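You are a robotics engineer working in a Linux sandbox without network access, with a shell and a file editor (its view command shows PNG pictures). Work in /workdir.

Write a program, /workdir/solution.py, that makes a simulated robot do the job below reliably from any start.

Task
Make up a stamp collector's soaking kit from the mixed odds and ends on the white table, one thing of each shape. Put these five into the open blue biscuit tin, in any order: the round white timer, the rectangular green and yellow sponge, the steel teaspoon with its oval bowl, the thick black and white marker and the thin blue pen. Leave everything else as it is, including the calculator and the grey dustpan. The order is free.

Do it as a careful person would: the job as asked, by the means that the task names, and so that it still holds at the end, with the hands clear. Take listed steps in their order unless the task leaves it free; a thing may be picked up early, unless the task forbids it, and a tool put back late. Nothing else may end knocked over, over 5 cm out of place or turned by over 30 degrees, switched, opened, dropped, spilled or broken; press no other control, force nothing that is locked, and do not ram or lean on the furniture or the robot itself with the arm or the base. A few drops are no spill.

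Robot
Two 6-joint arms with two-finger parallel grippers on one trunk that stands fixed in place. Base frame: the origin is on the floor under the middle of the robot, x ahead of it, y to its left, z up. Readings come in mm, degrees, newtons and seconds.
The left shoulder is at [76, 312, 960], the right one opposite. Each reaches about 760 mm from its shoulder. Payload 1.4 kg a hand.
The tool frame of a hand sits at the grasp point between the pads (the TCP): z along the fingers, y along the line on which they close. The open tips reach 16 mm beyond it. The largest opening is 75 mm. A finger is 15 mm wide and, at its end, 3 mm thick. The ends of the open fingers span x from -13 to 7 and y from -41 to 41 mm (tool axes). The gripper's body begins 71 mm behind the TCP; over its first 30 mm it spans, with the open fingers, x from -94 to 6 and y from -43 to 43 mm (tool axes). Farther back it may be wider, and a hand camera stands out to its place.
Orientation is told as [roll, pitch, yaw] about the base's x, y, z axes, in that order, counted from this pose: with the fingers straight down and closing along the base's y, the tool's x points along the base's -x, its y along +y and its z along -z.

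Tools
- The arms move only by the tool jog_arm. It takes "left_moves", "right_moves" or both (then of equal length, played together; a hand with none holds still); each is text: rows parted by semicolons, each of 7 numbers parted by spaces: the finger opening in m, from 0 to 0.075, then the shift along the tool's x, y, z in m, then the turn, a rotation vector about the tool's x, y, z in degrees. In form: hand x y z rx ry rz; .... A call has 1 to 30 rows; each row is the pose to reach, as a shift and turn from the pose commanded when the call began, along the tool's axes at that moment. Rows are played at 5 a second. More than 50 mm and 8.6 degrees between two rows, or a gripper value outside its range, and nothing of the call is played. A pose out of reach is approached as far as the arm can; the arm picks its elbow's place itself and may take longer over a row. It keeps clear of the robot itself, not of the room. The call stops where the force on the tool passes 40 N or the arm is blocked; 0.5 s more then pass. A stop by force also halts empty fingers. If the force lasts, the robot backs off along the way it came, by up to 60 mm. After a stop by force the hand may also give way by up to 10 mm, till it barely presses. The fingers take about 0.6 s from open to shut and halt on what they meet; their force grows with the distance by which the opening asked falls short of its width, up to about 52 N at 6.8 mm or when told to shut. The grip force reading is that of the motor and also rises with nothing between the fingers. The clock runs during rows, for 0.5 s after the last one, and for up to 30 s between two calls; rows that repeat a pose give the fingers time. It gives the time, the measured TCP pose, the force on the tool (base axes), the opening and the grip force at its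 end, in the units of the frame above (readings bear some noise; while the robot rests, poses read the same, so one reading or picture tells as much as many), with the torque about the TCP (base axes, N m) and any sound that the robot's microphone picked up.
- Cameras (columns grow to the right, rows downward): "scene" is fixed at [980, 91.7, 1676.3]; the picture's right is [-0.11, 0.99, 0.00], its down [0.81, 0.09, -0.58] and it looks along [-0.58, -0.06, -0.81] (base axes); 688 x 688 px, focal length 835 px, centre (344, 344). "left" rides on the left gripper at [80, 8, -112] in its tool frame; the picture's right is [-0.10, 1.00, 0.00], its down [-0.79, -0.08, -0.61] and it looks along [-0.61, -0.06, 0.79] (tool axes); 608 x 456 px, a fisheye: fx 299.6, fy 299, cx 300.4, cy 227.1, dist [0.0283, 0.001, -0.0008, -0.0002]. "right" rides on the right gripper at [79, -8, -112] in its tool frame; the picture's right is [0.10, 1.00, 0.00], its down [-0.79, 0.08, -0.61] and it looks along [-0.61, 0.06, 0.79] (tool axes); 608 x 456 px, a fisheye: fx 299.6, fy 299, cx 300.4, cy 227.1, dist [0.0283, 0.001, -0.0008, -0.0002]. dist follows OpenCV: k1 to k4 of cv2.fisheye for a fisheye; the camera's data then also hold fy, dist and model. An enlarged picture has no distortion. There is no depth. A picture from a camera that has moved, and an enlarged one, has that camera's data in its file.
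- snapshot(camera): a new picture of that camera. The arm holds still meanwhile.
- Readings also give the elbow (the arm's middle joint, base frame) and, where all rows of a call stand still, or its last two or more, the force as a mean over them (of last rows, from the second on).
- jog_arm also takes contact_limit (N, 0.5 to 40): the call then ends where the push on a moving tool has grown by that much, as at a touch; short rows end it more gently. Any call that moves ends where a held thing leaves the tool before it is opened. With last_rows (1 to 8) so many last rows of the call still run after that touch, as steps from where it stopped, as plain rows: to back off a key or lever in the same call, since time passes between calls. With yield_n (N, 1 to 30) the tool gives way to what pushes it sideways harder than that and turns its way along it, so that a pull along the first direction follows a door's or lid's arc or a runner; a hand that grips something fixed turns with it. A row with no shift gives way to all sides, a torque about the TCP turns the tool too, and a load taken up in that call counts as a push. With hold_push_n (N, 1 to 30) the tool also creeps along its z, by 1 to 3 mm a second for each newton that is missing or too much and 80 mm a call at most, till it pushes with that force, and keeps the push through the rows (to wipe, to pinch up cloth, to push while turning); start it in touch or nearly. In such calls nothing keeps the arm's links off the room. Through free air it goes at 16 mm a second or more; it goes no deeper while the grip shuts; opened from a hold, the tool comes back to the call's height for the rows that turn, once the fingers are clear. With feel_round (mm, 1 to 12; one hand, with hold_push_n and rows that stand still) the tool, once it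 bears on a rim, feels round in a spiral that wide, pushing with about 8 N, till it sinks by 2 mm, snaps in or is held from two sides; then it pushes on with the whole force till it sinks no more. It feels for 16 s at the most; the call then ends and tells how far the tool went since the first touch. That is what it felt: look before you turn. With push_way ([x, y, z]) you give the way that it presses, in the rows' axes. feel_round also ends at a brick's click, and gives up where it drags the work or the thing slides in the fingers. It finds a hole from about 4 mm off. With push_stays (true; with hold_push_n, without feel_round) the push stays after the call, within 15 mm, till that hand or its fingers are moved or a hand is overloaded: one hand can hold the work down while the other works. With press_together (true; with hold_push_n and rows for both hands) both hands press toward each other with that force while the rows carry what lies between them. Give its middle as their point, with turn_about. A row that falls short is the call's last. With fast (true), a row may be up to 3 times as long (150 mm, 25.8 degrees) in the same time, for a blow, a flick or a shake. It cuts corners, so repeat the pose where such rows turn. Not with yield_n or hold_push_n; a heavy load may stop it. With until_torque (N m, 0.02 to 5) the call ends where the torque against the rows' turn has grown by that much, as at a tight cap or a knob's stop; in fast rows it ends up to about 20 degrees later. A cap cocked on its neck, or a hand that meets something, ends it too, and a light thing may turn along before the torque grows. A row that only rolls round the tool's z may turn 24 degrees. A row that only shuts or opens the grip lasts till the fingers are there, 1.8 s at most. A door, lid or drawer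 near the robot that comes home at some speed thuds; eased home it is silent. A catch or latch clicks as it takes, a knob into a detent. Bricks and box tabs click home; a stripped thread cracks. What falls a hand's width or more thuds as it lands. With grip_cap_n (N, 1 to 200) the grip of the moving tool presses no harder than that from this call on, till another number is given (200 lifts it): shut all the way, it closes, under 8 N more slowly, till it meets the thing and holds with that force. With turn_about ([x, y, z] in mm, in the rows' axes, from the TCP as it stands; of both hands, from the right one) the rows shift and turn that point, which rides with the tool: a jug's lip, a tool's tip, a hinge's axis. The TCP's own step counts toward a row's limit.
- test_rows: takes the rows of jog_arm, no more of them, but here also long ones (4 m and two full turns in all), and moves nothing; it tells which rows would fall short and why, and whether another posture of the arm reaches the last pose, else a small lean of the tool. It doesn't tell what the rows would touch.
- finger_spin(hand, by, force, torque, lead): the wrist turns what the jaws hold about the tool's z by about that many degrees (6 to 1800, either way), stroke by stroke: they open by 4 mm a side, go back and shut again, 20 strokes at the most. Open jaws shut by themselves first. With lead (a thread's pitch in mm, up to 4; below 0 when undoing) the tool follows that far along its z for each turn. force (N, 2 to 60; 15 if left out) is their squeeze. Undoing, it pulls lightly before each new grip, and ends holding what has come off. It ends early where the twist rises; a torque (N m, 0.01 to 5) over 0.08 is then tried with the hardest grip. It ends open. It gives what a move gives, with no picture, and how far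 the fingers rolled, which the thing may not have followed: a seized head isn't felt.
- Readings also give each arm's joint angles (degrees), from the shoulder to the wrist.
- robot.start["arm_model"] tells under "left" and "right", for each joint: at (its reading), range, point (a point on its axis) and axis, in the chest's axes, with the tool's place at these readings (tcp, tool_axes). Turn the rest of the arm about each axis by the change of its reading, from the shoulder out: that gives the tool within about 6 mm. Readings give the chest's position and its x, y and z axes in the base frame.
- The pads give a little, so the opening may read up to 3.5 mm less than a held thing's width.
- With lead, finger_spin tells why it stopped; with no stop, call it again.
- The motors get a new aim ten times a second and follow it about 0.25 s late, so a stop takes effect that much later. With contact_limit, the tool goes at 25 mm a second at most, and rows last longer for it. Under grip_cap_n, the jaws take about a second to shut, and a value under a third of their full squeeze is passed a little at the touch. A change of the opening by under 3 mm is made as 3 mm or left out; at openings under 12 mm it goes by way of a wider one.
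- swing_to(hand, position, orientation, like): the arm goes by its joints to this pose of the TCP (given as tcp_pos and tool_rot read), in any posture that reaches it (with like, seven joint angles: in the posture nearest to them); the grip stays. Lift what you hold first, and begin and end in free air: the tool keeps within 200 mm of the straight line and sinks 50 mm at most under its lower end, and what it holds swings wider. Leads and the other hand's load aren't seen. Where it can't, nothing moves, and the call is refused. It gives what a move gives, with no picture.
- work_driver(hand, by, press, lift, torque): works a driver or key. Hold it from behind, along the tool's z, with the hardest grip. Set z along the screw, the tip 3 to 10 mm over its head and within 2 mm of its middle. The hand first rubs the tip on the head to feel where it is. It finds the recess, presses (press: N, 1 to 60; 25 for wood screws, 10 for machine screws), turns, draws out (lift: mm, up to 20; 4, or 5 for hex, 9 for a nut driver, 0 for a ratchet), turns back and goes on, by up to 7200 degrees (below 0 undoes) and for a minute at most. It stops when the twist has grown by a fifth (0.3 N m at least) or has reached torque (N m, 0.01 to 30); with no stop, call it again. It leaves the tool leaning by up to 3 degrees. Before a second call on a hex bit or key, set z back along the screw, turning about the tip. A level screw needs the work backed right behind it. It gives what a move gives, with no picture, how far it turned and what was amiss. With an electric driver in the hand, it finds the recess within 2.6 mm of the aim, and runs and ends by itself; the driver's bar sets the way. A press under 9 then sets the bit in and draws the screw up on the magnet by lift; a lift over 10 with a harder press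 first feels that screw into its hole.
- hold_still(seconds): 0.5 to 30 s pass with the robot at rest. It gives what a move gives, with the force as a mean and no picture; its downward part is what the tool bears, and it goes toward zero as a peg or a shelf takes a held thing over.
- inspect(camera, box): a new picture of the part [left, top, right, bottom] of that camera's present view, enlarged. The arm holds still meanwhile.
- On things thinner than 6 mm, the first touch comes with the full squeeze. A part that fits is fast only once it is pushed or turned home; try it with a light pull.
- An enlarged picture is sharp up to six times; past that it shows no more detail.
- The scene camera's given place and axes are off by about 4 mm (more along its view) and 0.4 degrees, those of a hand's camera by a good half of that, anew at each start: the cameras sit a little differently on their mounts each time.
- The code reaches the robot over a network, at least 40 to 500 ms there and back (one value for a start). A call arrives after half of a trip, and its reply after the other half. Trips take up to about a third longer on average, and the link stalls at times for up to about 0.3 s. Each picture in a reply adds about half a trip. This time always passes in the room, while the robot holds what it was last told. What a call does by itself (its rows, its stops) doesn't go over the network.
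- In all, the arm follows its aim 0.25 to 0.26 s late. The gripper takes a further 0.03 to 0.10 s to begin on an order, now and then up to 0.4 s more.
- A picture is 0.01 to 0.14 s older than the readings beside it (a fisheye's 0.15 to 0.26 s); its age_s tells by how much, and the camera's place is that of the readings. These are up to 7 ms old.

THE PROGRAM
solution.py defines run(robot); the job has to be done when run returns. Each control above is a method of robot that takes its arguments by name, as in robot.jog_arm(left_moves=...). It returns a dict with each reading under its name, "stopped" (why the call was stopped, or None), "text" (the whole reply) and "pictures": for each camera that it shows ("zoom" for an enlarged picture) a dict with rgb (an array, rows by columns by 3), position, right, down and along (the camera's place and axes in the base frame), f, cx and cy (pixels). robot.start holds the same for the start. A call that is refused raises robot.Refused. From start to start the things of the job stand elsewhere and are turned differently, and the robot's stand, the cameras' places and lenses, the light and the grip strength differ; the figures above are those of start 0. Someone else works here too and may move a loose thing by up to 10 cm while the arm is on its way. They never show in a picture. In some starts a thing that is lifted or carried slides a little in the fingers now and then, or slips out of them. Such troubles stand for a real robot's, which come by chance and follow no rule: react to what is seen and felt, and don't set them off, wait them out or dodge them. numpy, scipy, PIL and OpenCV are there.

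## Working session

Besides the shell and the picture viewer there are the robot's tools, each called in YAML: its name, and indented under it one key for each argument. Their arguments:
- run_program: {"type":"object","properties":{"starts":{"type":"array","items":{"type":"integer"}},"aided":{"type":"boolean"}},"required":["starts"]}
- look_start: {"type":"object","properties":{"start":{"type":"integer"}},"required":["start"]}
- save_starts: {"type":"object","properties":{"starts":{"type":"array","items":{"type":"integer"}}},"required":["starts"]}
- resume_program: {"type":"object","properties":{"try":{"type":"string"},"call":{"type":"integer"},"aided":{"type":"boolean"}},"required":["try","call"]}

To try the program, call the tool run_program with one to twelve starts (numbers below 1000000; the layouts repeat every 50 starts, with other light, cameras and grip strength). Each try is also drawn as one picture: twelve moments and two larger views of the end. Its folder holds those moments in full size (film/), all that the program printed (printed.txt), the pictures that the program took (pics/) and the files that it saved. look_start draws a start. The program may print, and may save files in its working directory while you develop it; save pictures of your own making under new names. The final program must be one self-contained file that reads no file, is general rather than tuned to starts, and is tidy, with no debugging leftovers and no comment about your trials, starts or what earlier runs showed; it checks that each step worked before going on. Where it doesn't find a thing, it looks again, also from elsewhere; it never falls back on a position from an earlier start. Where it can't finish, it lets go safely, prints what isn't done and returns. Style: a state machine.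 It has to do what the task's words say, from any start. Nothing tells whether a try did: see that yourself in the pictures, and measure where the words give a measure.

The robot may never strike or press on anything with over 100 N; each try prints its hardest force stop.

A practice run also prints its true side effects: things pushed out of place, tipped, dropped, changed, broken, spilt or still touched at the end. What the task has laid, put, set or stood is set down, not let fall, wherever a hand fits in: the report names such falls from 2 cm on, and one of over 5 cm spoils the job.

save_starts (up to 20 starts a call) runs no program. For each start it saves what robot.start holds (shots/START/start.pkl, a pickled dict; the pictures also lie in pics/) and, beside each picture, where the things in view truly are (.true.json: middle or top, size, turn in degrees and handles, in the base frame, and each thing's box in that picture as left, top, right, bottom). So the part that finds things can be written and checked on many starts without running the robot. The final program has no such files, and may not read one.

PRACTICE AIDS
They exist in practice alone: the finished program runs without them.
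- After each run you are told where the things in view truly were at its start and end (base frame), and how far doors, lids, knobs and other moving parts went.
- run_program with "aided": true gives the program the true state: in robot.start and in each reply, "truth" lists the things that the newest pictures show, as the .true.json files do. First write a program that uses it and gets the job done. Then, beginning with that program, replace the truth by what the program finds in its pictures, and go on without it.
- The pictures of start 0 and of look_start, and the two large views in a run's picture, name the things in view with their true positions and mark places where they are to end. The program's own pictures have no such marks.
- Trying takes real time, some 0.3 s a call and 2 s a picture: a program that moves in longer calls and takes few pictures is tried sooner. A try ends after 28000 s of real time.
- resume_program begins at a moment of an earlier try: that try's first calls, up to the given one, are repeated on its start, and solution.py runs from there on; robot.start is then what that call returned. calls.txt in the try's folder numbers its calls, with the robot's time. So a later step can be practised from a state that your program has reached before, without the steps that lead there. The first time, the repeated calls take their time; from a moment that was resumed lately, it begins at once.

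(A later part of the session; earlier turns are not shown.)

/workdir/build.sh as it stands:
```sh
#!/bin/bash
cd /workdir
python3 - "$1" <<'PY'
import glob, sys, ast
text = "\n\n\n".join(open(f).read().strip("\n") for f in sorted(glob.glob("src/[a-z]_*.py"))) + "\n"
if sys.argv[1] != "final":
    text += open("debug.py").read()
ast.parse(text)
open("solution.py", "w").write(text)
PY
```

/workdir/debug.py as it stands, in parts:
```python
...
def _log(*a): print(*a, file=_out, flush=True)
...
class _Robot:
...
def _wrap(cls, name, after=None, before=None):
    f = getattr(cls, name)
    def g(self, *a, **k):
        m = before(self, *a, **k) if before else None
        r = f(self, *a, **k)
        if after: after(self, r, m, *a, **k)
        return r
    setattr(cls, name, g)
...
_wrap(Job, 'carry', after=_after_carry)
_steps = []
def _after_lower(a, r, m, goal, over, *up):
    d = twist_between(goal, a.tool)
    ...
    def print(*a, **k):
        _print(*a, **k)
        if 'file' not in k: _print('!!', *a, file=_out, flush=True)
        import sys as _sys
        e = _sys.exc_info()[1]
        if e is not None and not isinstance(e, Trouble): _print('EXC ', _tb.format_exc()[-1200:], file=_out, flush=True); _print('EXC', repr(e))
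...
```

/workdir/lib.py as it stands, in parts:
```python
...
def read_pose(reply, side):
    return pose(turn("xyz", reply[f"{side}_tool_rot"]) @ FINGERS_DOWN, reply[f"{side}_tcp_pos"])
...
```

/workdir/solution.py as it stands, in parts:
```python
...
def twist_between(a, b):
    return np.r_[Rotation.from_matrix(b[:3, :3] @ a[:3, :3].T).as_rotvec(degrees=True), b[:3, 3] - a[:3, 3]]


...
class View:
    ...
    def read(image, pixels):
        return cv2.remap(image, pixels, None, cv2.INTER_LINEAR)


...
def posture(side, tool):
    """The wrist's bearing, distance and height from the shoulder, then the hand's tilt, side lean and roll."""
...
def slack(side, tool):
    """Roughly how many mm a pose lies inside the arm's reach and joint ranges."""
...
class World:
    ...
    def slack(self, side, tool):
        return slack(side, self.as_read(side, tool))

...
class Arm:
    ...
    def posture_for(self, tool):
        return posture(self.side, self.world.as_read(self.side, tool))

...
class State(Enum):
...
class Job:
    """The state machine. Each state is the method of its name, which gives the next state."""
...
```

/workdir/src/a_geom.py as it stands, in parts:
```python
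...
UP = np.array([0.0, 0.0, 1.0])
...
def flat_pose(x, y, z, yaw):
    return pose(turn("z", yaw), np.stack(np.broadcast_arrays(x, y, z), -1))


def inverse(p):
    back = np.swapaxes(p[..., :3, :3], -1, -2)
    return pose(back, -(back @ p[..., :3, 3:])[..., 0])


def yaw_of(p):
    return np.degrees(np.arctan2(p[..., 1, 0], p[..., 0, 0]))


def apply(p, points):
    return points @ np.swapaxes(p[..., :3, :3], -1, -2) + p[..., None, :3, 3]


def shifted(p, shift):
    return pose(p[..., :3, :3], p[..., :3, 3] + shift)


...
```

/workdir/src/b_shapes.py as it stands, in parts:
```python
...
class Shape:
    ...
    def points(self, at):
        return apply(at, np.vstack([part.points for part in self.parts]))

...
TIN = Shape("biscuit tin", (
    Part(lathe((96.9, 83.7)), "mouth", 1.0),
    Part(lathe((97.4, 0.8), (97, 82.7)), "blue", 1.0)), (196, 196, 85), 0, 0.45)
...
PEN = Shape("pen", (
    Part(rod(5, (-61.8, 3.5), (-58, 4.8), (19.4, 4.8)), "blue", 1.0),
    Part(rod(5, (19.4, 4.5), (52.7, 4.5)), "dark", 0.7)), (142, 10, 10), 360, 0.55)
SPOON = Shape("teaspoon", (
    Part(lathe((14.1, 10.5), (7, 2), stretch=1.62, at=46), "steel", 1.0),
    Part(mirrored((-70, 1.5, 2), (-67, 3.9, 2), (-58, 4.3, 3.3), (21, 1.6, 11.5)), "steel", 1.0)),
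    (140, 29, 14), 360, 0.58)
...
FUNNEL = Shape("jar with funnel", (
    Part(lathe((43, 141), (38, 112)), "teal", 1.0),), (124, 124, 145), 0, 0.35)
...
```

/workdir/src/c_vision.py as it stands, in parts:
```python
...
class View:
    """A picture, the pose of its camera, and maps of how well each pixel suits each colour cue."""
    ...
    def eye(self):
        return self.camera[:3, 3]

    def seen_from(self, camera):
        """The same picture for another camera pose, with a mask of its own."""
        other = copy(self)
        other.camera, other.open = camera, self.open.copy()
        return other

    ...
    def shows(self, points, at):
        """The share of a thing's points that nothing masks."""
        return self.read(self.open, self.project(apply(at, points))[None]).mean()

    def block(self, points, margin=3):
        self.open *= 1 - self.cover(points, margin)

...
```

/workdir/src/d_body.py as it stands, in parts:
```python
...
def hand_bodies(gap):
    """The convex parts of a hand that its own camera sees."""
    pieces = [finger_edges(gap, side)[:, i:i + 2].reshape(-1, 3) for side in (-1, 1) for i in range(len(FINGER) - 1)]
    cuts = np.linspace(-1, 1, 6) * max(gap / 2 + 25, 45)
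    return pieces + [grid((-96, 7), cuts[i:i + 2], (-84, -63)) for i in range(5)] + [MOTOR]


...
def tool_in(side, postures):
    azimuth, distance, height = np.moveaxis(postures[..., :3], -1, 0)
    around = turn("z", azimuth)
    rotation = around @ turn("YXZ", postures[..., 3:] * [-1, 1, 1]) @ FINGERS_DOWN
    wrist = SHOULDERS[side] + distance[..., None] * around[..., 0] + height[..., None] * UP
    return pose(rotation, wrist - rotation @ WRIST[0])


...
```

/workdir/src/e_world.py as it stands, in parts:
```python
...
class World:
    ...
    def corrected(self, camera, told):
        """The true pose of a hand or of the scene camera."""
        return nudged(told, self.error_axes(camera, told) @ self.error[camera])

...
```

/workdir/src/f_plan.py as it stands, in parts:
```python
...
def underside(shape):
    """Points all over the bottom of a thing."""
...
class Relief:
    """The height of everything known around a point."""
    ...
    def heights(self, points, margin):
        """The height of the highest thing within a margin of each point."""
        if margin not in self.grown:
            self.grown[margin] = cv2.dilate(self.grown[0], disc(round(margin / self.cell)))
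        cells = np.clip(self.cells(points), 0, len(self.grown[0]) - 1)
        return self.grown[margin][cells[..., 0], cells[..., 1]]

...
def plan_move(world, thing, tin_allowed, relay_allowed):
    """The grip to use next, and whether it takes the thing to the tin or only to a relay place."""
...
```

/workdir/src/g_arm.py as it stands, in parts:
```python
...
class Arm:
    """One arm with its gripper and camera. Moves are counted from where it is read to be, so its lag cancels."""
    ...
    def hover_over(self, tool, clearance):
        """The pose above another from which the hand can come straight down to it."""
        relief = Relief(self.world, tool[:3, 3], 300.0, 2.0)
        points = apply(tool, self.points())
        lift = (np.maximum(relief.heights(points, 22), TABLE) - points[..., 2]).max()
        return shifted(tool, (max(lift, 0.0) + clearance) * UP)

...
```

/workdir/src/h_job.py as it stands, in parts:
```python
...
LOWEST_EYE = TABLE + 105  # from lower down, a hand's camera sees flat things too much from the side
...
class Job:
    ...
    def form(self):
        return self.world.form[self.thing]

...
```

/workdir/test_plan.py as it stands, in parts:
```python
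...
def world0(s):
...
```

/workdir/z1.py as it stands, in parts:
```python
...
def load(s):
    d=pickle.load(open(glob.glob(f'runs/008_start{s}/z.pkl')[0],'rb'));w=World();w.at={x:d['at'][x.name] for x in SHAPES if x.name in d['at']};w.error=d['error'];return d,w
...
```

View /workdir/pics/m.png

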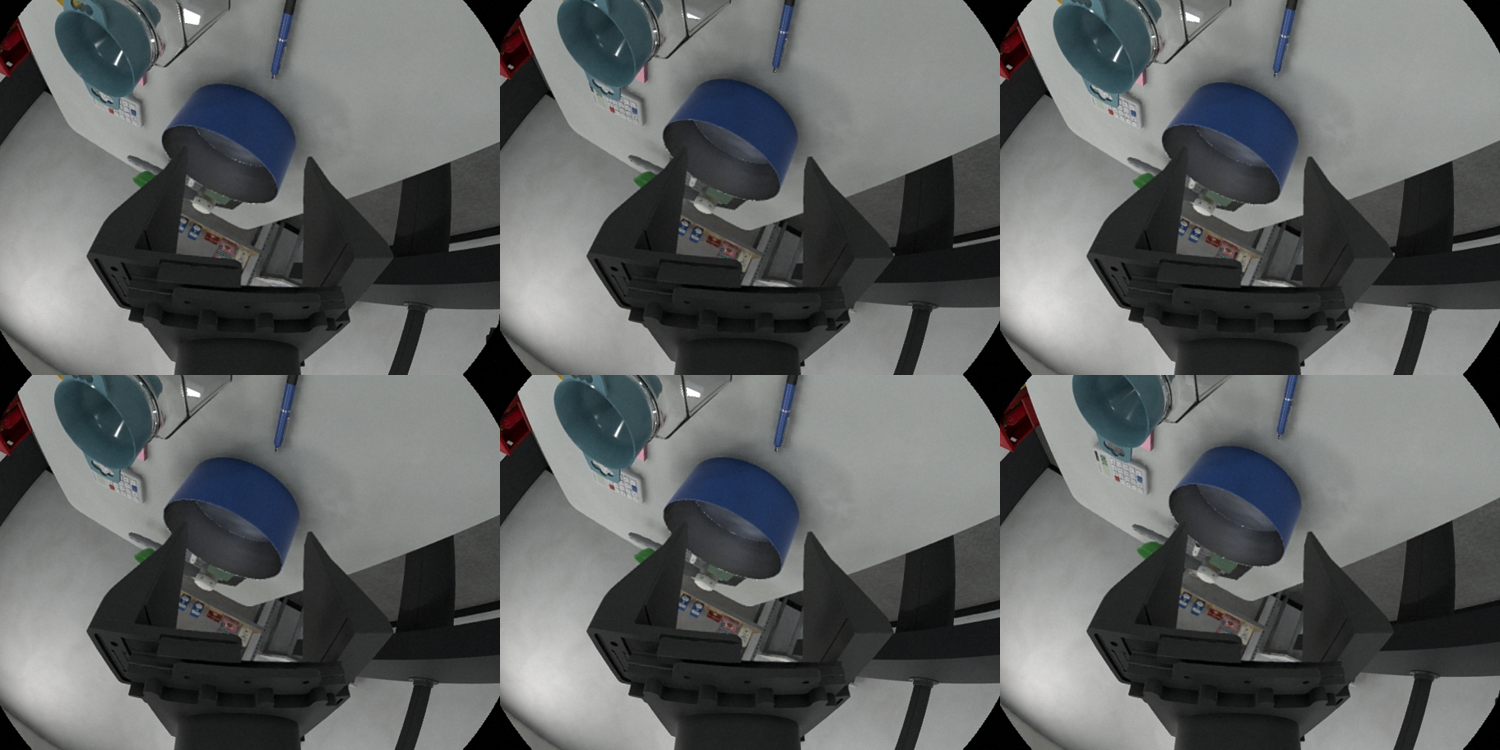

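```bash
cd /workdir && cp debug.py debug_old.py && python3 - <<'PY'
s = open('debug.py').read()
s = s.replace("_steps = []\n", """_wrap(Arm, 'travel', after=lambda a, r, m, goal: _log('   travel miss', twist_between(a.tool, goal), 'goal post', a.posture_for(goal).round(), 'slack %.0f' % a.world.slack(a.side, goal), 'now', posture(a.side, a.reading).round(), 'J', a.robot.last.get(a.side + '_joint angles')))
_steps = []
""")
open('debug.py','w').write(s)
PY
cp solution.py final_043.py; ./build.sh; cat brief.sh; cat mk_resume.py; cat x_stop.py
```

```text
#!/bin/bash
# brief.sh run [from-pattern] : compact log
grep -v "fingers [1-9]" /workdir/runs/$1/out.txt | sed 's/ err \[.*//; s/ lat(tool).*F / F /; s/  */ /g' | cut -c1-170
"""mk_resume.py run look [extra.py]: solution.py that goes on with the world state of that look."""
import sys,pickle,base64,zlib,subprocess,numpy as np
run,look=sys.argv[1],int(sys.argv[2])
s=pickle.load(open(f'runs/{run}/shots.pkl','rb'))[look]
keep={k:s[k] for k in ('at','error','cov','bare','form','touched')}
subprocess.run('./build.sh')
t=open('solution.py').read()
t+='''
import base64 as _b64, zlib as _z
_S=_pk.loads(_z.decompress(_b64.b64decode(%r)))
_BY={s.name:s for s in SHAPES}
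_init=Job.__init__
def _resume_init(self, robot):
    st=dict(robot.hold_still(seconds=0.5)); st['pictures']={c:robot.snapshot(camera=c)['pictures'][c] for c in ('left','right','scene')}
    robot.start=st; _init(self, robot); w=self.world
    w.at={_BY[k]:v for k,v in _S['at'].items()}; w.error=_S['error']; w.covariance=_S['cov']; w.bare=_S['bare']; w.touched={_BY[k] for k in _S['touched']}
    for k,i in _S['form'].items(): w.form[_BY[k]]=((_BY[k],)+OTHER_FORMS.get(_BY[k],()))[i]
    self.relays[TIMER]=5
    for a in self.arms.values(): a.parked=False
Job.__init__=_resume_init
Job.survey=lambda self: State.CHOOSE
''' % base64.b64encode(zlib.compress(pickle.dumps(keep)))
if len(sys.argv)>3: t+=open(sys.argv[3]).read()
open('solution.py','w').write(t)
_v=Job.verify
def _verify(self):
    _v(self); return State.DONE
Job.verify=_verify
```

```bash
cd /workdir && cat > x_stop3.py <<'EOF'

_ap=Job.approach
def _approach(self):
    if self.failures.total() >= 2: return State.DONE
    return _ap(self)
Job.approach=_approach
EOF
./build.sh && cat x_stop3.py >> solution.py
```

```text
(no output)
```

run_program:
  starts: [33]
  aided: true

```text
start 33: the program ran to its end; ended at 116 s after 101 calls; force stops 0; side effects: none; picture: runs/044_start33/film.png
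truly, at the start (base frame, mm): kitchen timer middle [576.0, 280.0, 771.0], turned -90.0 degrees; biscuit tin top [596.0, -74.0, 754.0], turned -99.0 degrees; sponge middle [559.0, 175.0, 770.0]; marker pen middle [636.0, 220.0, 763.0], turned -90.0 degrees; teaspoon middle [403.0, 31.0, 757.0], turned -106.0 degrees; pen middle [612.0, -282.0, 755.0], turned -75.0 degrees; biscuit tin middle [596.0, -74.0, 792.0], turned -99.0 degrees; dial middle [576.0, 280.0, 802.0], turned to 0.0 degrees (shut 0.0, open 355.0)
truly, at the end (base frame, mm): kitchen timer middle [576.0, 280.0, 771.0], turned -90.0 degrees; biscuit tin top [596.0, -74.0, 754.0], turned -99.0 degrees; sponge middle [559.0, 175.0, 770.0]; marker pen middle [636.0, 220.0, 763.0], turned -90.0 degrees; teaspoon middle [610.0, -115.0, 761.0], turned -156.0 degrees; pen middle [612.0, -282.0, 755.0], turned -75.0 degrees; funnel middle [727.0, -270.0, 856.0], turned -90.0 degrees; glass jar middle [727.0, -274.0, 806.0], turned -95.0 degrees; biscuit tin middle [596.0, -74.0, 792.0], turned -99.0 degrees; bowl middle [852.0, -285.0, 779.0], turned -90.0 degrees; sticky notes middle [820.0, -100.0, 755.0], turned -90.0 degrees; glass stopper middle [752.0, -563.0, 772.0], turned -90.0 degrees; dial middle [576.0, 280.0, 802.0], turned to 0.0 degrees (shut 0.0, open 355.0)
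truly, parts that move: dial turns from 0 (shut) to 355 (open) degrees: 0 at the start, 0 to 0 on the way, 0 at the end
approach, pen: the hand doesn't settle over it
approach, pen: the hand doesn't settle over it
```

```bash
cd /workdir && sed -n '/CHOOSE teaspoon/,$p' runs/044_start33/out.txt | tail -45 | cut -c1-260
```

```text
   look#8 right +bisc0.70/0.8 +spon0.74/0.9 +time0.87/0.7 +mark0.79/0.8 +dust0.67/0.7 err [-0.9 -3.8  0.5 -8.2 -1.7  6.9] TRUE tin [596.0, -74.0, 792.0]
   place cost 2.3 fall 1 [ -2. -42.   0.] xyz [ 609. -122.  773.] post [31. -5.  6.] slack 17
[32] SET_DOWN teaspoon
   lower -4/0 11/16 18/16 16/16 12/16 20/16 11/10 2/5 6/5 4/4 3/4 1/4 0/4 -> left -3.1 lat(tool) [-2.5 -0.4  1.5] rot [ 0.2 -0.6  0.2] F [-4.9, -1.8, 3.7] at [ 611. -121.  769.]
   fingers 18 -> 17.6 force 0.0 moved [ 1.1 -0.5  0.9]
[46] VERIFY teaspoon
   fingers 75.0 -> 74.9 force 0.0 moved [ 0.6 -0.6  5.1]
   look#9 right +bisc0.78/0.6 +spon0.83/1.0 +time0.84/0.7 +mark0.83/0.9 +dust0.61/0.5 +teas0.94/0.7 err [-0.9 -3.8  0.4 -5.4 -3.3  7.9] TRUE tin [596.0, -74.0, 792.0]
[51] CHOOSE teaspoon
   grip pen right cost 4.9 TIN xyz [ 613. -296.  768.] post [  8.  33. 114.] slack 10 bank -20 open 34 standoff 0
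[51] APPROACH pen
   travel miss [-0.1 -0.4  0.  31.1 -3.6  2. ] goal post [ -5. 525. 115.   5.  34. 113.] slack -22 now [ -5. 495. 113.   4.  34. 113.] J [-5.4, 56.9, 0.0, 37.0, 81.8, 56.0, -112.7]
   look#10 right +bisc0.85/0.9 -spon0.20/0.3 +pen0.94/0.8 err [-0.5 -4.1  0.6  1.3 -9.   6.7] TRUE tin [596.0, -74.0, 792.0]
   travel miss [ 0.2 -0.1 -0.  22.9 -1.7  2.1] goal post [ -4. 520. 117.   5.  33. 111.] slack -17 now [ -4. 497. 115.   5.  33. 111.] J [-4.4, 57.9, 0.0, 34.7, 82.4, 56.8, -111.3]
   look#11 right +bisc0.84/0.9 -spon0.19/0.3 +pen0.96/0.8 err [ -0.6  -4.1   0.4   0.6 -10.7   6.1] TRUE tin [596.0, -74.0, 792.0]
   travel miss [-0.  -0.   0.2 29.5 -1.7 -1.8] goal post [ -4. 521. 118.   5.  33. 111.] slack -18 now [ -4. 491. 119.   5.  33. 111.] J [-4.3, 54.6, 0.0, 40.0, 80.2, 56.6, -111.1]
   look#12 right +bisc0.85/0.9 -spon0.22/0.3 +pen0.95/0.7 err [ -0.5  -4.2   0.4   2.  -10.2   6.5] TRUE tin [596.0, -74.0, 792.0]
   travel miss [-0.2 -0.2  0.2 22.7 -2.1  0.3] goal post [ -4. 520. 117.   5.  33. 111.] slack -17 now [ -4. 497. 117.   5.  34. 111.] J [-4.3, 57.9, 0.0, 34.4, 82.8, 56.5, -110.9]
   look#13 right +bisc0.85/0.9 -spon0.19/0.3 +pen0.95/0.7 err [ -0.6  -4.1   0.5   0.7 -10.    6.3] TRUE tin [596.0, -74.0, 792.0]
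!! approach, pen: the hand doesn't settle over it
[71] RECOVER pen
   fingers 75.0 -> 74.9 force 0.1 moved [-0.3 -0.3  0.2]
   fingers 75.0 -> 74.9 force 0.1 moved [-0.1  0.   0. ]
   fingers 75.0 -> 74.9 force 0.2 moved [0. 0. 0.]
   look#14 right +bisc0.85/0.9 -spon0.19/0.3 +pen0.95/0.7 err [-0.6 -4.1  0.5  0.6 -9.9  6.3] TRUE tin [596.0, -74.0, 792.0]
[76] CHOOSE pen
   grip pen right cost 4.1 TIN xyz [ 613. -294.  768.] post [  8.  33. 113.] slack 15 bank -20 open 34 standoff 0
[76] APPROACH pen
   travel miss [ 0.   0.5 -0.2 31.2 -2.3 -7.2] goal post [ -4. 521. 137.   5.  33. 111.] slack -25 now [ -4. 488. 144.   6.  33. 111.] J [-4.3, 55.7, 0.0, 32.2, 86.6, 56.6, -111.3]
   look#15 right +bisc0.84/1.0 -spon0.33/0.4 +pen0.95/0.6 err [-0.6 -4.1  0.6  0.8 -9.4  6.4] TRUE tin [596.0, -74.0, 792.0]
   travel miss [-0.  -0.2  0.  31.1 -1.5  0.1] goal post [ -4. 520. 137.   5.  33. 111.] slack -25 now [ -4. 490. 137.   5.  33. 111.] J [-4.4, 56.4, 0.0, 32.5, 86.3, 56.6, -111.1]
   look#16 right +bisc0.85/1.0 -spon0.30/0.3 +pen0.94/0.6 err [-0.6 -4.1  0.6  0.4 -8.8  6.2] TRUE tin [596.0, -74.0, 792.0]
   travel miss [ 0.1  1.   0.  27.8 -1.7 -5.7] goal post [ -4. 521. 138.   5.  33. 111.] slack -25 now [ -4. 490. 143.   6.  33. 111.] J [-4.5, 56.6, 0.0, 30.9, 86.4, 56.6, -111.2]
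   look#17 right +bisc0.85/1.0 -spon0.34/0.4 +pen0.93/0.6 err [-0.3 -4.7  0.5  2.7 -8.3  9.2] TRUE tin [596.0, -74.0, 792.0]
   travel miss [-0.1 -0.2 -0.  31.8 -3.6  2.7] goal post [ -4. 520. 135.   4.  33. 111.] slack -25 now [ -4. 489. 133.   4.  33. 111.] J [-4.3, 55.5, 0.0, 35.2, 85.0, 56.8, -111.2]
   look#18 right +bisc0.85/0.9 -spon0.27/0.3 +pen0.96/0.6 err [-0.7 -4.2  0.6  0.1 -9.5  6.6] TRUE tin [596.0, -74.0, 792.0]
!! approach, pen: the hand doesn't settle over it
[96] RECOVER pen
   fingers 75.0 -> 74.9 force 0.1 moved [ 0.8 -0.2  1.6]
   fingers 75.0 -> 74.9 force 0.1 moved [0.  0.  0.1]
   fingers 75.0 -> 74.9 force 0.0 moved [-0.  -0.1  0.1]
   look#19 right +bisc0.85/0.9 -spon0.30/0.3 +pen0.95/0.6 err [-0.7 -4.2  0.5  0.2 -9.4  6.5] TRUE tin [596.0, -74.0, 792.0]
[101] CHOOSE pen
   grip pen right cost 4.0 TIN xyz [ 613. -294.  768.] post [  8.  33. 113.] slack 15 bank -20 open 34 standoff 0
cpu 30 s, calls 101
```

```bash
cd /workdir && cat test_plan.py; cat lib.py | head -40; ls shots | tr '\n' ' '; sed -n 1,110p src/c_vision.py
```

```text
from lib import *
import os
def world0(s):
    f=f'/tmp/w{s}.pkl'
    if not os.path.exists(f):
        st=pickle.load(open(f'shots/{s}/start.pkl','rb'));w=World()
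        for sh in (scene_shot(st['pictures']['scene']),hand_shot0(st,'right'),hand_shot0(st,'left')): w.observe(sh,[x for x in SHAPES[:-1] if x not in w.at])
        pickle.dump(({k.name:v for k,v in w.at.items()},w.error,w.bare),open(f,'wb'))
    at,err,bare=pickle.load(open(f,'rb'));w=World();w.at={x:at[x.name] for x in SHAPES if x.name in at};w.error=err;w.bare=bare
    T=start_truth(s);w.at[SPOON]=T[SPOON]
    for x in (PEN,SPOON):
        m=np.zeros(bare.shape,'u1');cv2.fillConvexPoly(m,cv2.convexHull(((body(x,w.at[x])[:,1::-1]-WORK_AREA[0][::-1])/4).astype('i')),1)
        w.bare|=(cv2.dilate(m,np.ones((9,9)))>0)&(cv2.morphologyEx(bare.astype('u1'),cv2.MORPH_CLOSE,np.ones((15,15)))>0)
    return w
if __name__=='__main__':
  exec(os.environ.get('X',''))
  for s in map(int,sys.argv[1:]):
    w=world0(s);exec(os.environ.get('W',''));t0=time.time();c=w.at[TIN][:3,3];tin=flat_pose(*c[:2],754,bearing('right',c))
    o=f'{s:2d} r{np.hypot(c[0]-60,c[1]+300):.0f}'
    im=np.dstack([cv2.resize(w.bare.astype('u1')*90,None,fx=2,fy=2)]*3)
    def dr(x,col):
        for part in w.form[x].parts: cv2.polylines(im,[cv2.convexHull(((apply(w.at[x],part.points)[:,1::-1]-WORK_AREA[0][::-1])/2).astype('i'))],True,col)
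    for x in w.at: dr(x,(160,160,160))
    for x,col in zip(KIT,[(255,80,0),(255,255,255),(0,255,0),(0,0,255),(0,255,255)]):
        o+=' | '+x.name[:3]
        for k in range(2):
            m=plan_move(w,x,True,k==0)
            if m is None: o+=' FAIL';break
            g,tt=m;p=plan_place(w,g.side,x,g.held,tt);ps=posture(g.side,g.tool)
            pitch=np.degrees(np.arcsin(abs(g.held[0,2])));bank=np.degrees(np.arcsin(g.tool[2,1]))
            o+=f' {g.side[0].upper()}{g.cost:.0f}'+f'>{p.cost:.0f}'*tt
            w.at[x]=p.at;dr(x,col)
            if tt: q=apply(inverse(tin),w.at[x][None,:3,3])[0];o+=' f%.0f(%.0f,%.0f,%.0f)b%.0f'%(p.fall,*q,np.degrees(np.arcsin(p.tool[2,1])));break
    print(o,'%.0fs'%(time.time()-t0),flush=True);cv2.putText(im,str(s),(2,12),0,.4,(0,255,0));cv2.imwrite(f'/tmp/plan{s:02d}.png',im[:,40:-40])
import glob,pickle,json,time,sys
for f in sorted(glob.glob('/workdir/src/[a-z]_*.py')): exec(compile(open(f).read(),f,'exec'))
np.set_printoptions(suppress=True,linewidth=200,precision=1)
NAMES={'biscuit tin':TIN,'kitchen timer':TIMER,'sponge':SPONGE,'marker pen':MARKER,'pen':PEN,'teaspoon':SPOON,'dustpan':PAN,'funnel':FUNNEL}
def truth_poses(things):
    T={}
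    for t in things:
        s=NAMES.get(t['name'])
        if s is None: continue
        c=t.get('centre',t.get('top'))
        if s is SPONGE:
            k=np.array(t['corners']); e=k[1]-k[0]
            if np.linalg.norm(e)<75: e=k[2]-k[1]
            T[s]=flat_pose(c[0],c[1],t['top_z']-32,np.degrees(np.arctan2(e[1],e[0])))
        elif s is PAN:
            y=t['yaw']+180; T[s]=flat_pose(c[0]-18*np.cos(np.radians(y)),c[1]-18*np.sin(np.radians(y)),750,y)
        elif s in (TIN,FUNNEL): T[s]=flat_pose(c[0],c[1],750,0)
        else: T[s]=flat_pose(c[0],c[1],{MARKER:c[2]-10,TIMER:c[2]-17}.get(s,t['foot_top_z'][0]),t['yaw'])@pose(np.eye(3),[0,1.2 if s in(MARKER,PEN) else 0,0])
    return T
def start_truth(s):
    th=[]
    for c in ['left','right','scene']: th+=json.load(open(f'/workdir/shots/{s}/pics/000_{c}.true.json'))['things']
    T=truth_poses(th)
    if PAN not in T: T[PAN]=flat_pose(T[MARKER][0,3]-1.2,T[MARKER][1,3],750,0)
    return T
def draw(im,view,shape,at,col=(255,0,0),k=1):
    for part,p,n in outlines(shape,at,view.eye,3.0):
        for u,v in view.project(p): cv2.circle(im,(int(round((u+.5)*k-.5)),int(round((v+.5)*k-.5))),0,col,-1)

def read_pose(reply, side):
    return pose(turn("xyz", reply[f"{side}_tool_rot"]) @ FINGERS_DOWN, reply[f"{side}_tcp_pos"])
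def hand_shot0(st,h,pic=None,off=None):
    v=View(pic or st['pictures'][h]);rd=read_pose(st,h);m=inverse(rd)@v.camera;g=st[h+'_finger_gap']
    if off is None: off=finger_offset(v.seen_from(m),g)
    m=shifted(m,-off);v=v.seen_from(m)
    for b in hand_bodies(g): v.block(b)
    return Shot(h,v,rd,m,None)
def scene_shot(p):
    v=View(p);return Shot('scene',v,v.camera,np.eye(4),None)
def body(s,at): return s.points(at)
0 1 10 11 12 13 14 15 16 17 18 19 2 20 21 22 23 24 25 26 27 28 29 3 4 5 6 7 8 9 # ---------------------------------------------------------------- seeing

SHADED_CUES = ("light", "grey", "mouth", "finger")  # parts that may be lighter or darker than what is behind them


def disc(radius):
    """A round mask for growing and shrinking regions."""
    span = np.arange(-int(radius), int(radius) + 1)
    return (np.hypot(span[:, None], span) <= int(radius) + 0.5).astype(np.uint8)


class View:
    """A picture, the pose of its camera, and maps of how well each pixel suits each colour cue."""

    def __init__(self, picture, white=None):
        self.picture = picture
        u, _, vt = np.linalg.svd(np.c_[picture["right"], picture["down"], picture["along"]])
        self.camera = pose(u @ vt, picture["position"])
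        rgb = cv2.GaussianBlur(picture["rgb"].astype(np.float32), (0, 0), 0.7)
        level = rgb.sum(2)
        self.open = cv2.erode((cv2.blur(level, (5, 5)) > 24).astype(np.float32), np.ones((5, 5)))
        self.white = np.median(rgb[level > np.percentile(level, 65)], axis=0) if white is None else white
        self.rgb = rgb / self.white
        self.cues = self.colour_cues()

    @property
    def eye(self):
        return self.camera[:3, 3]

    def seen_from(self, camera):
        """The same picture for another camera pose, with a mask of its own."""
        other = copy(self)
        other.camera, other.open = camera, self.open.copy()
        return other

    def colour_cues(self):
        """For each cue, the maps that tell the inside of a part from what lies around it."""
        red, green, blue = cv2.split(np.log((self.rgb + 0.06) / 1.06))
        light = (red + green + blue) / 3
        plain = ramp(np.maximum(abs(blue - green), abs(red - green)), 0.4, 0.2)
        pixel = self.pixel_size(np.r_[self.eye[:2], TABLE])
        contrast = cv2.morphologyEx(light, cv2.MORPH_GRADIENT, disc(1))
        busy = cv2.morphologyEx(ramp(contrast, 0.11, 0.24), cv2.MORPH_CLOSE, disc(np.clip(3.5 / pixel, 1, 15)))
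        steel = cv2.erode(busy, disc(1))
        blueness = ramp(np.minimum(blue - green, (blue - red) / 2), 0.1, 0.36)
        tray = 2 * ramp(light, -0.1, -0.7)
        inside = {
            "blue": blueness,
            "green": ramp(green - np.maximum(red, blue), 0.05, 0.3),
            "yellow": ramp(np.minimum(red, green) - blue, 0.15, 0.55),
            "teal": ramp(np.minimum(green, blue) - red, 0.15, 0.45) * ramp(blue - green, 0.35, 0.22),
            "dark": ramp(light, -0.75, -1.25) * plain,
            "tray": tray * plain * ramp(light, -2.4, -2.0),
            "steel": steel,
            "light": ramp(light, -0.6, -0.3) * plain,
            "grey": ramp(light, -0.25, -0.5) * plain,
            "mouth": 1 - blueness,
            "finger": ramp(light, -0.7, -1.2),
            "table": ramp(light, -0.42, -0.3) * plain * (1 - busy),
        }
        outside = {**inside, **dict.fromkeys(SHADED_CUES, red), "dark": light, "tray": tray,
                   "steel": np.maximum(steel, 1 - ramp(light, -0.85, -0.65) * plain)}
        return {cue: (inside[cue], outside[cue]) for cue in inside}

    def pixel_size(self, point):
        return np.linalg.norm(point - self.eye) / self.picture["f"]

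    def project(self, points):
        p = self.picture
        q = (points - self.eye) @ self.camera[:3, :3]
        if p.get("model") == "fisheye":
            radius = np.hypot(q[..., 0], q[..., 1]) + 1e-9
            angle = np.minimum(np.arctan2(radius, q[..., 2]), 1.6)
            scale = angle * (1 + sum(k * angle ** (2 * i + 2) for i, k in enumerate(p["dist"]))) / radius
        else:
            scale = 1 / np.maximum(q[..., 2], 1e-3)
        return np.stack([p["cx"] - 0.5 + p["f"] * scale * q[..., 0],
                         p["cy"] - 0.5 + p.get("fy", p["f"]) * scale * q[..., 1]], -1).astype(np.float32)

    def box_around(self, points):
        """A square of the picture that shows points with a margin."""
        pixels, size = self.project(points), np.array(self.open.shape[::-1])
        side = np.clip(1.5 * np.ptp(pixels, axis=0).max(), size.max() / 5, size.min())
        corner = np.clip((pixels.min(0) + pixels.max(0) - side) / 2, 0, size - side)
        return [int(value) for value in (*corner, *(corner + side))]

    def cover(self, points, margin):
        """The pixels that a convex body takes up."""
        hull = cv2.convexHull(np.clip(self.project(points), -5000, 5000).astype(np.int32))
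        mask = cv2.fillConvexPoly(np.zeros_like(self.open), hull, 1.0)
        return cv2.polylines(mask, [hull], True, 1.0, 2 * margin)

    def shows(self, points, at):
        """The share of a thing's points that nothing masks."""
        return self.read(self.open, self.project(apply(at, points))[None]).mean()

    def block(self, points, margin=3):
        self.open *= 1 - self.cover(points, margin)

    @staticmethod
    def read(image, pixels):
        return cv2.remap(image, pixels, None, cv2.INTER_LINEAR)


Outline = namedtuple("Outline", "part points normals")


class Sighting(namedtuple("Sighting", "pose rows gaps match shown")):
    """A fitted pose, its linearised edge gaps, how well its outline matches and how much of that is in view."""
```

```bash
cd /workdir && python3 - <<'PY'
from PIL import Image
ims=[Image.open(f'runs/043_start{s}/film.png').crop((120,600,520,1000)).crop((0,180,400,400)).resize((600,330),Image.LANCZOS) for s in (30,31,32,34,35,36,37,38,39)]
m=Image.new('RGB',(1800,990))
for i,im in enumerate(ims): m.paste(im,((i%3)*600,(i//3)*330))
m.save('pics/ends043.png')
PY
ls runs/043_start30/film; ls runs/043_start30/pics | tail -4
```

```text
00_0s.png
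01_32s.png
02_59s.png
03_84s.png
04_109s.png
05_137s.png
06_174s.png
07_220s.png
08_274s.png
09_339s.png
10_420s.png
11_489s.png
389_right.json
389_right.png
391_scene.json
391_scene.png
```

```bash
cd /workdir && python3 - <<'PY'
from PIL import Image, ImageDraw
import glob
m=Image.new('RGB',(1800,1200))
for i,s in enumerate((30,31,32,34,35,36,37,38,39)):
    f=sorted(glob.glob(f'runs/043_start{s}/pics/*_scene.png'))[-1]
    im=Image.open(f).crop((40,300,580,660)).resize((600,400),Image.LANCZOS); ImageDraw.Draw(im).text((5,5),str(s),fill=(255,255,0))
    m.paste(im,((i%3)*600,(i//3)*400))
m.save('pics/ends043.png')
PY
```

```text
(no output)
```

View /workdir/pics/ends043.png

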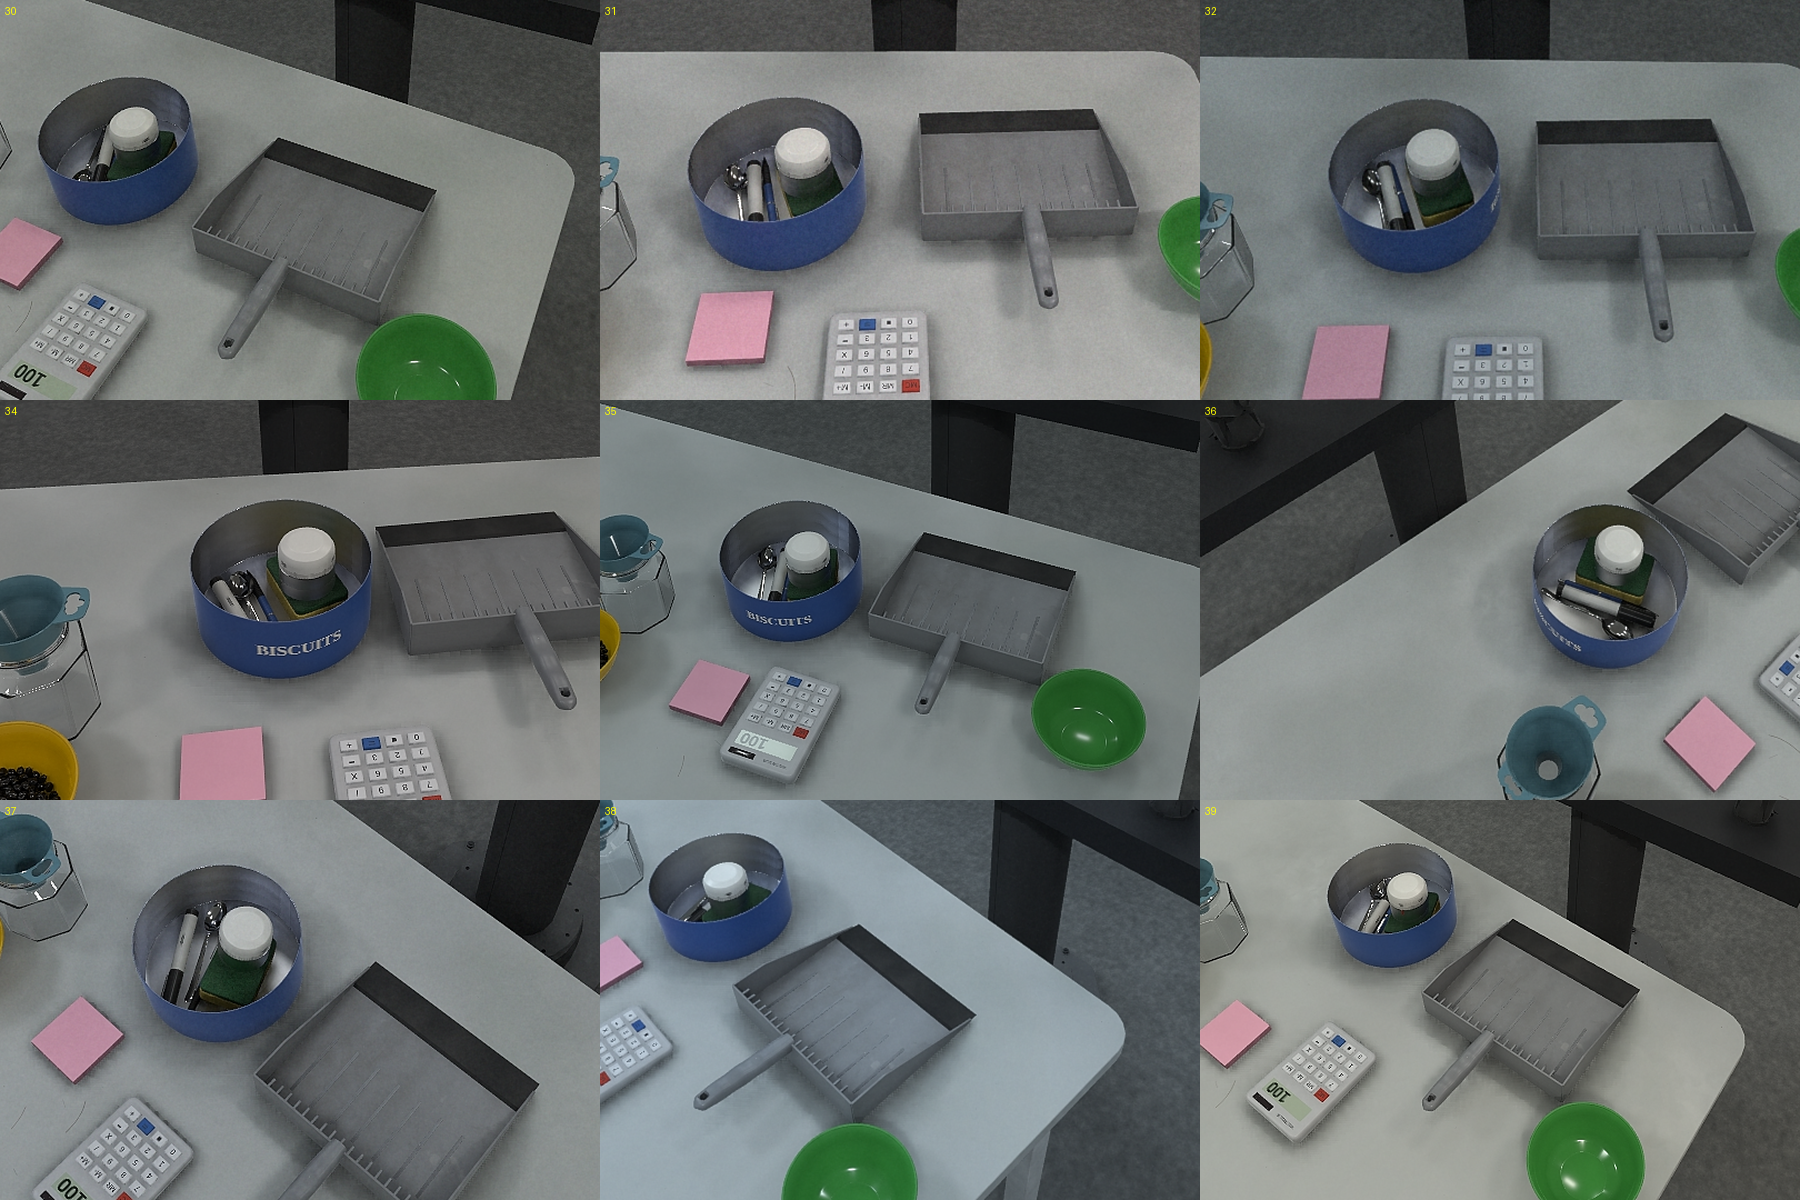

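```bash
cd /workdir && cat > t_hover.py <<'EOF'
from test_plan import *
st=pickle.load(open('shots/0/start.pkl','rb'))
class R: start=st
def mock(w,side):
    a=Arm.__new__(Arm); a.side,a.world,a.opening,a.gap,a.load,a.held=side,w,75.,75.,None,None
    a.mount=inverse(read_pose(st,side))@View(st['pictures'][side]).camera; return a
V={s:View(st['pictures'][s]) for s in ('left','right')}
def shown(a,tool,form,at):
    v=V[a.side].seen_from(a.mount)
    for b in hand_bodies(75): v.block(b)
    return v.shows(form.points(np.eye(4)),inverse(tool)@at)
def cases(seed,n):
    rng=np.random.default_rng(seed)
    for k in range(n):
        s=int(rng.integers(30)); w=world0(s); x=(PEN,PEN,SPOON)[k%3]
        for _ in range(100):
            c=w.at[TIN][:2,3]
            xy=np.r_[rng.uniform(c[0]-230,c[0]+40),rng.uniform(-420,-240)] if x is PEN else np.r_[rng.uniform(c[0]-250,c[0]-100),rng.uniform(-220,60)]
            at=flat_pose(*xy,750,rng.uniform(0,360))
            if np.hypot(xy[0]-60,xy[1]+300)<600 and Relief(w,xy,200.,2.,without=x).heights(apply(at,underside(x)),14).max()==0: break
        w.at[x]=at
        yield s,w,x
if __name__=='__main__':
    for s,w,x in cases(int(sys.argv[1]),int(sys.argv[2])):
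        m=plan_move(w,x,True,True); at=w.at[x]
        d=np.linalg.norm(at[:2,3]-w.at[FUNNEL][:2,3]) if FUNNEL in w.at else -1
        o=f'{s:2d} {x.name[:3]} {at[:2,3].round()} yaw {yaw_of(at):4.0f} funnel {d:.0f}'
        if m is None: print(o,'NOPLAN',flush=True); continue
        g=m.grip; a=mock(w,g.side)
        if hasattr(a,'vantage_over'): h=a.vantage_over(g.entry,26.)
        else:
            h=a.hover_over(g.entry,26.); h=shifted(h,max(LOWEST_EYE-(h@a.mount)[2,3],0.)*UP)
        p=a.posture_for(h)[None]; p0=p[0,1]
        for _ in range(3): p[:,1]-=np.clip(3-slack(g.side,tool_in(g.side,p)),0,15)*(p[:,1]>350)
        real=w.corrected(g.side,tool_in(g.side,p[0]))
        sh=shown(a,real,x,at)
        print(o,g.side,'cost %.1f'%g.cost,'tin' if m.to_tin else 'relay','pitch %.0f'%np.degrees(np.arcsin(abs(g.held[0,2]))),'lift %.0f'%(h-g.entry)[2,3],'short %.0f'%(p0-p[0,1]),'shown %.2f'%sh,'SHORT'*int(p0-p[0,1]>16),'BLIND'*int(sh<.6),flush=True)
EOF
(timeout 560 python3 t_hover.py 1 150 > /tmp/h1.txt 2>&1 &  timeout 560 python3 t_hover.py 2 150 > /tmp/h2.txt 2>&1; wait); cat /tmp/h1.txt /tmp/h2.txt | wc -l; grep -h "SHORT\|BLIND\|NOPLAN\|Error" /tmp/h1.txt /tmp/h2.txt
```

```text
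300
 4 tea [ 435. -119.] yaw -129 funnel 350 right cost 1.5 tin pitch 34 lift 107 short 0 shown 0.43  BLIND
27 tea [ 480. -134.] yaw  125 funnel -1 right cost 3.0 tin pitch 34 lift 104 short 0 shown 0.40  BLIND
10 pen [ 557. -331.] yaw   88 funnel 129 right cost 0.9 tin pitch 28 lift 166 short 26 shown 0.60 SHORT 
 9 pen [ 603. -391.] yaw   93 funnel 137 right cost 1.4 tin pitch 40 lift 141 short 12 shown 0.40  BLIND
12 tea [ 409. -212.] yaw  165 funnel 339 right cost 1.1 tin pitch 34 lift 110 short 0 shown 0.35  BLIND
```

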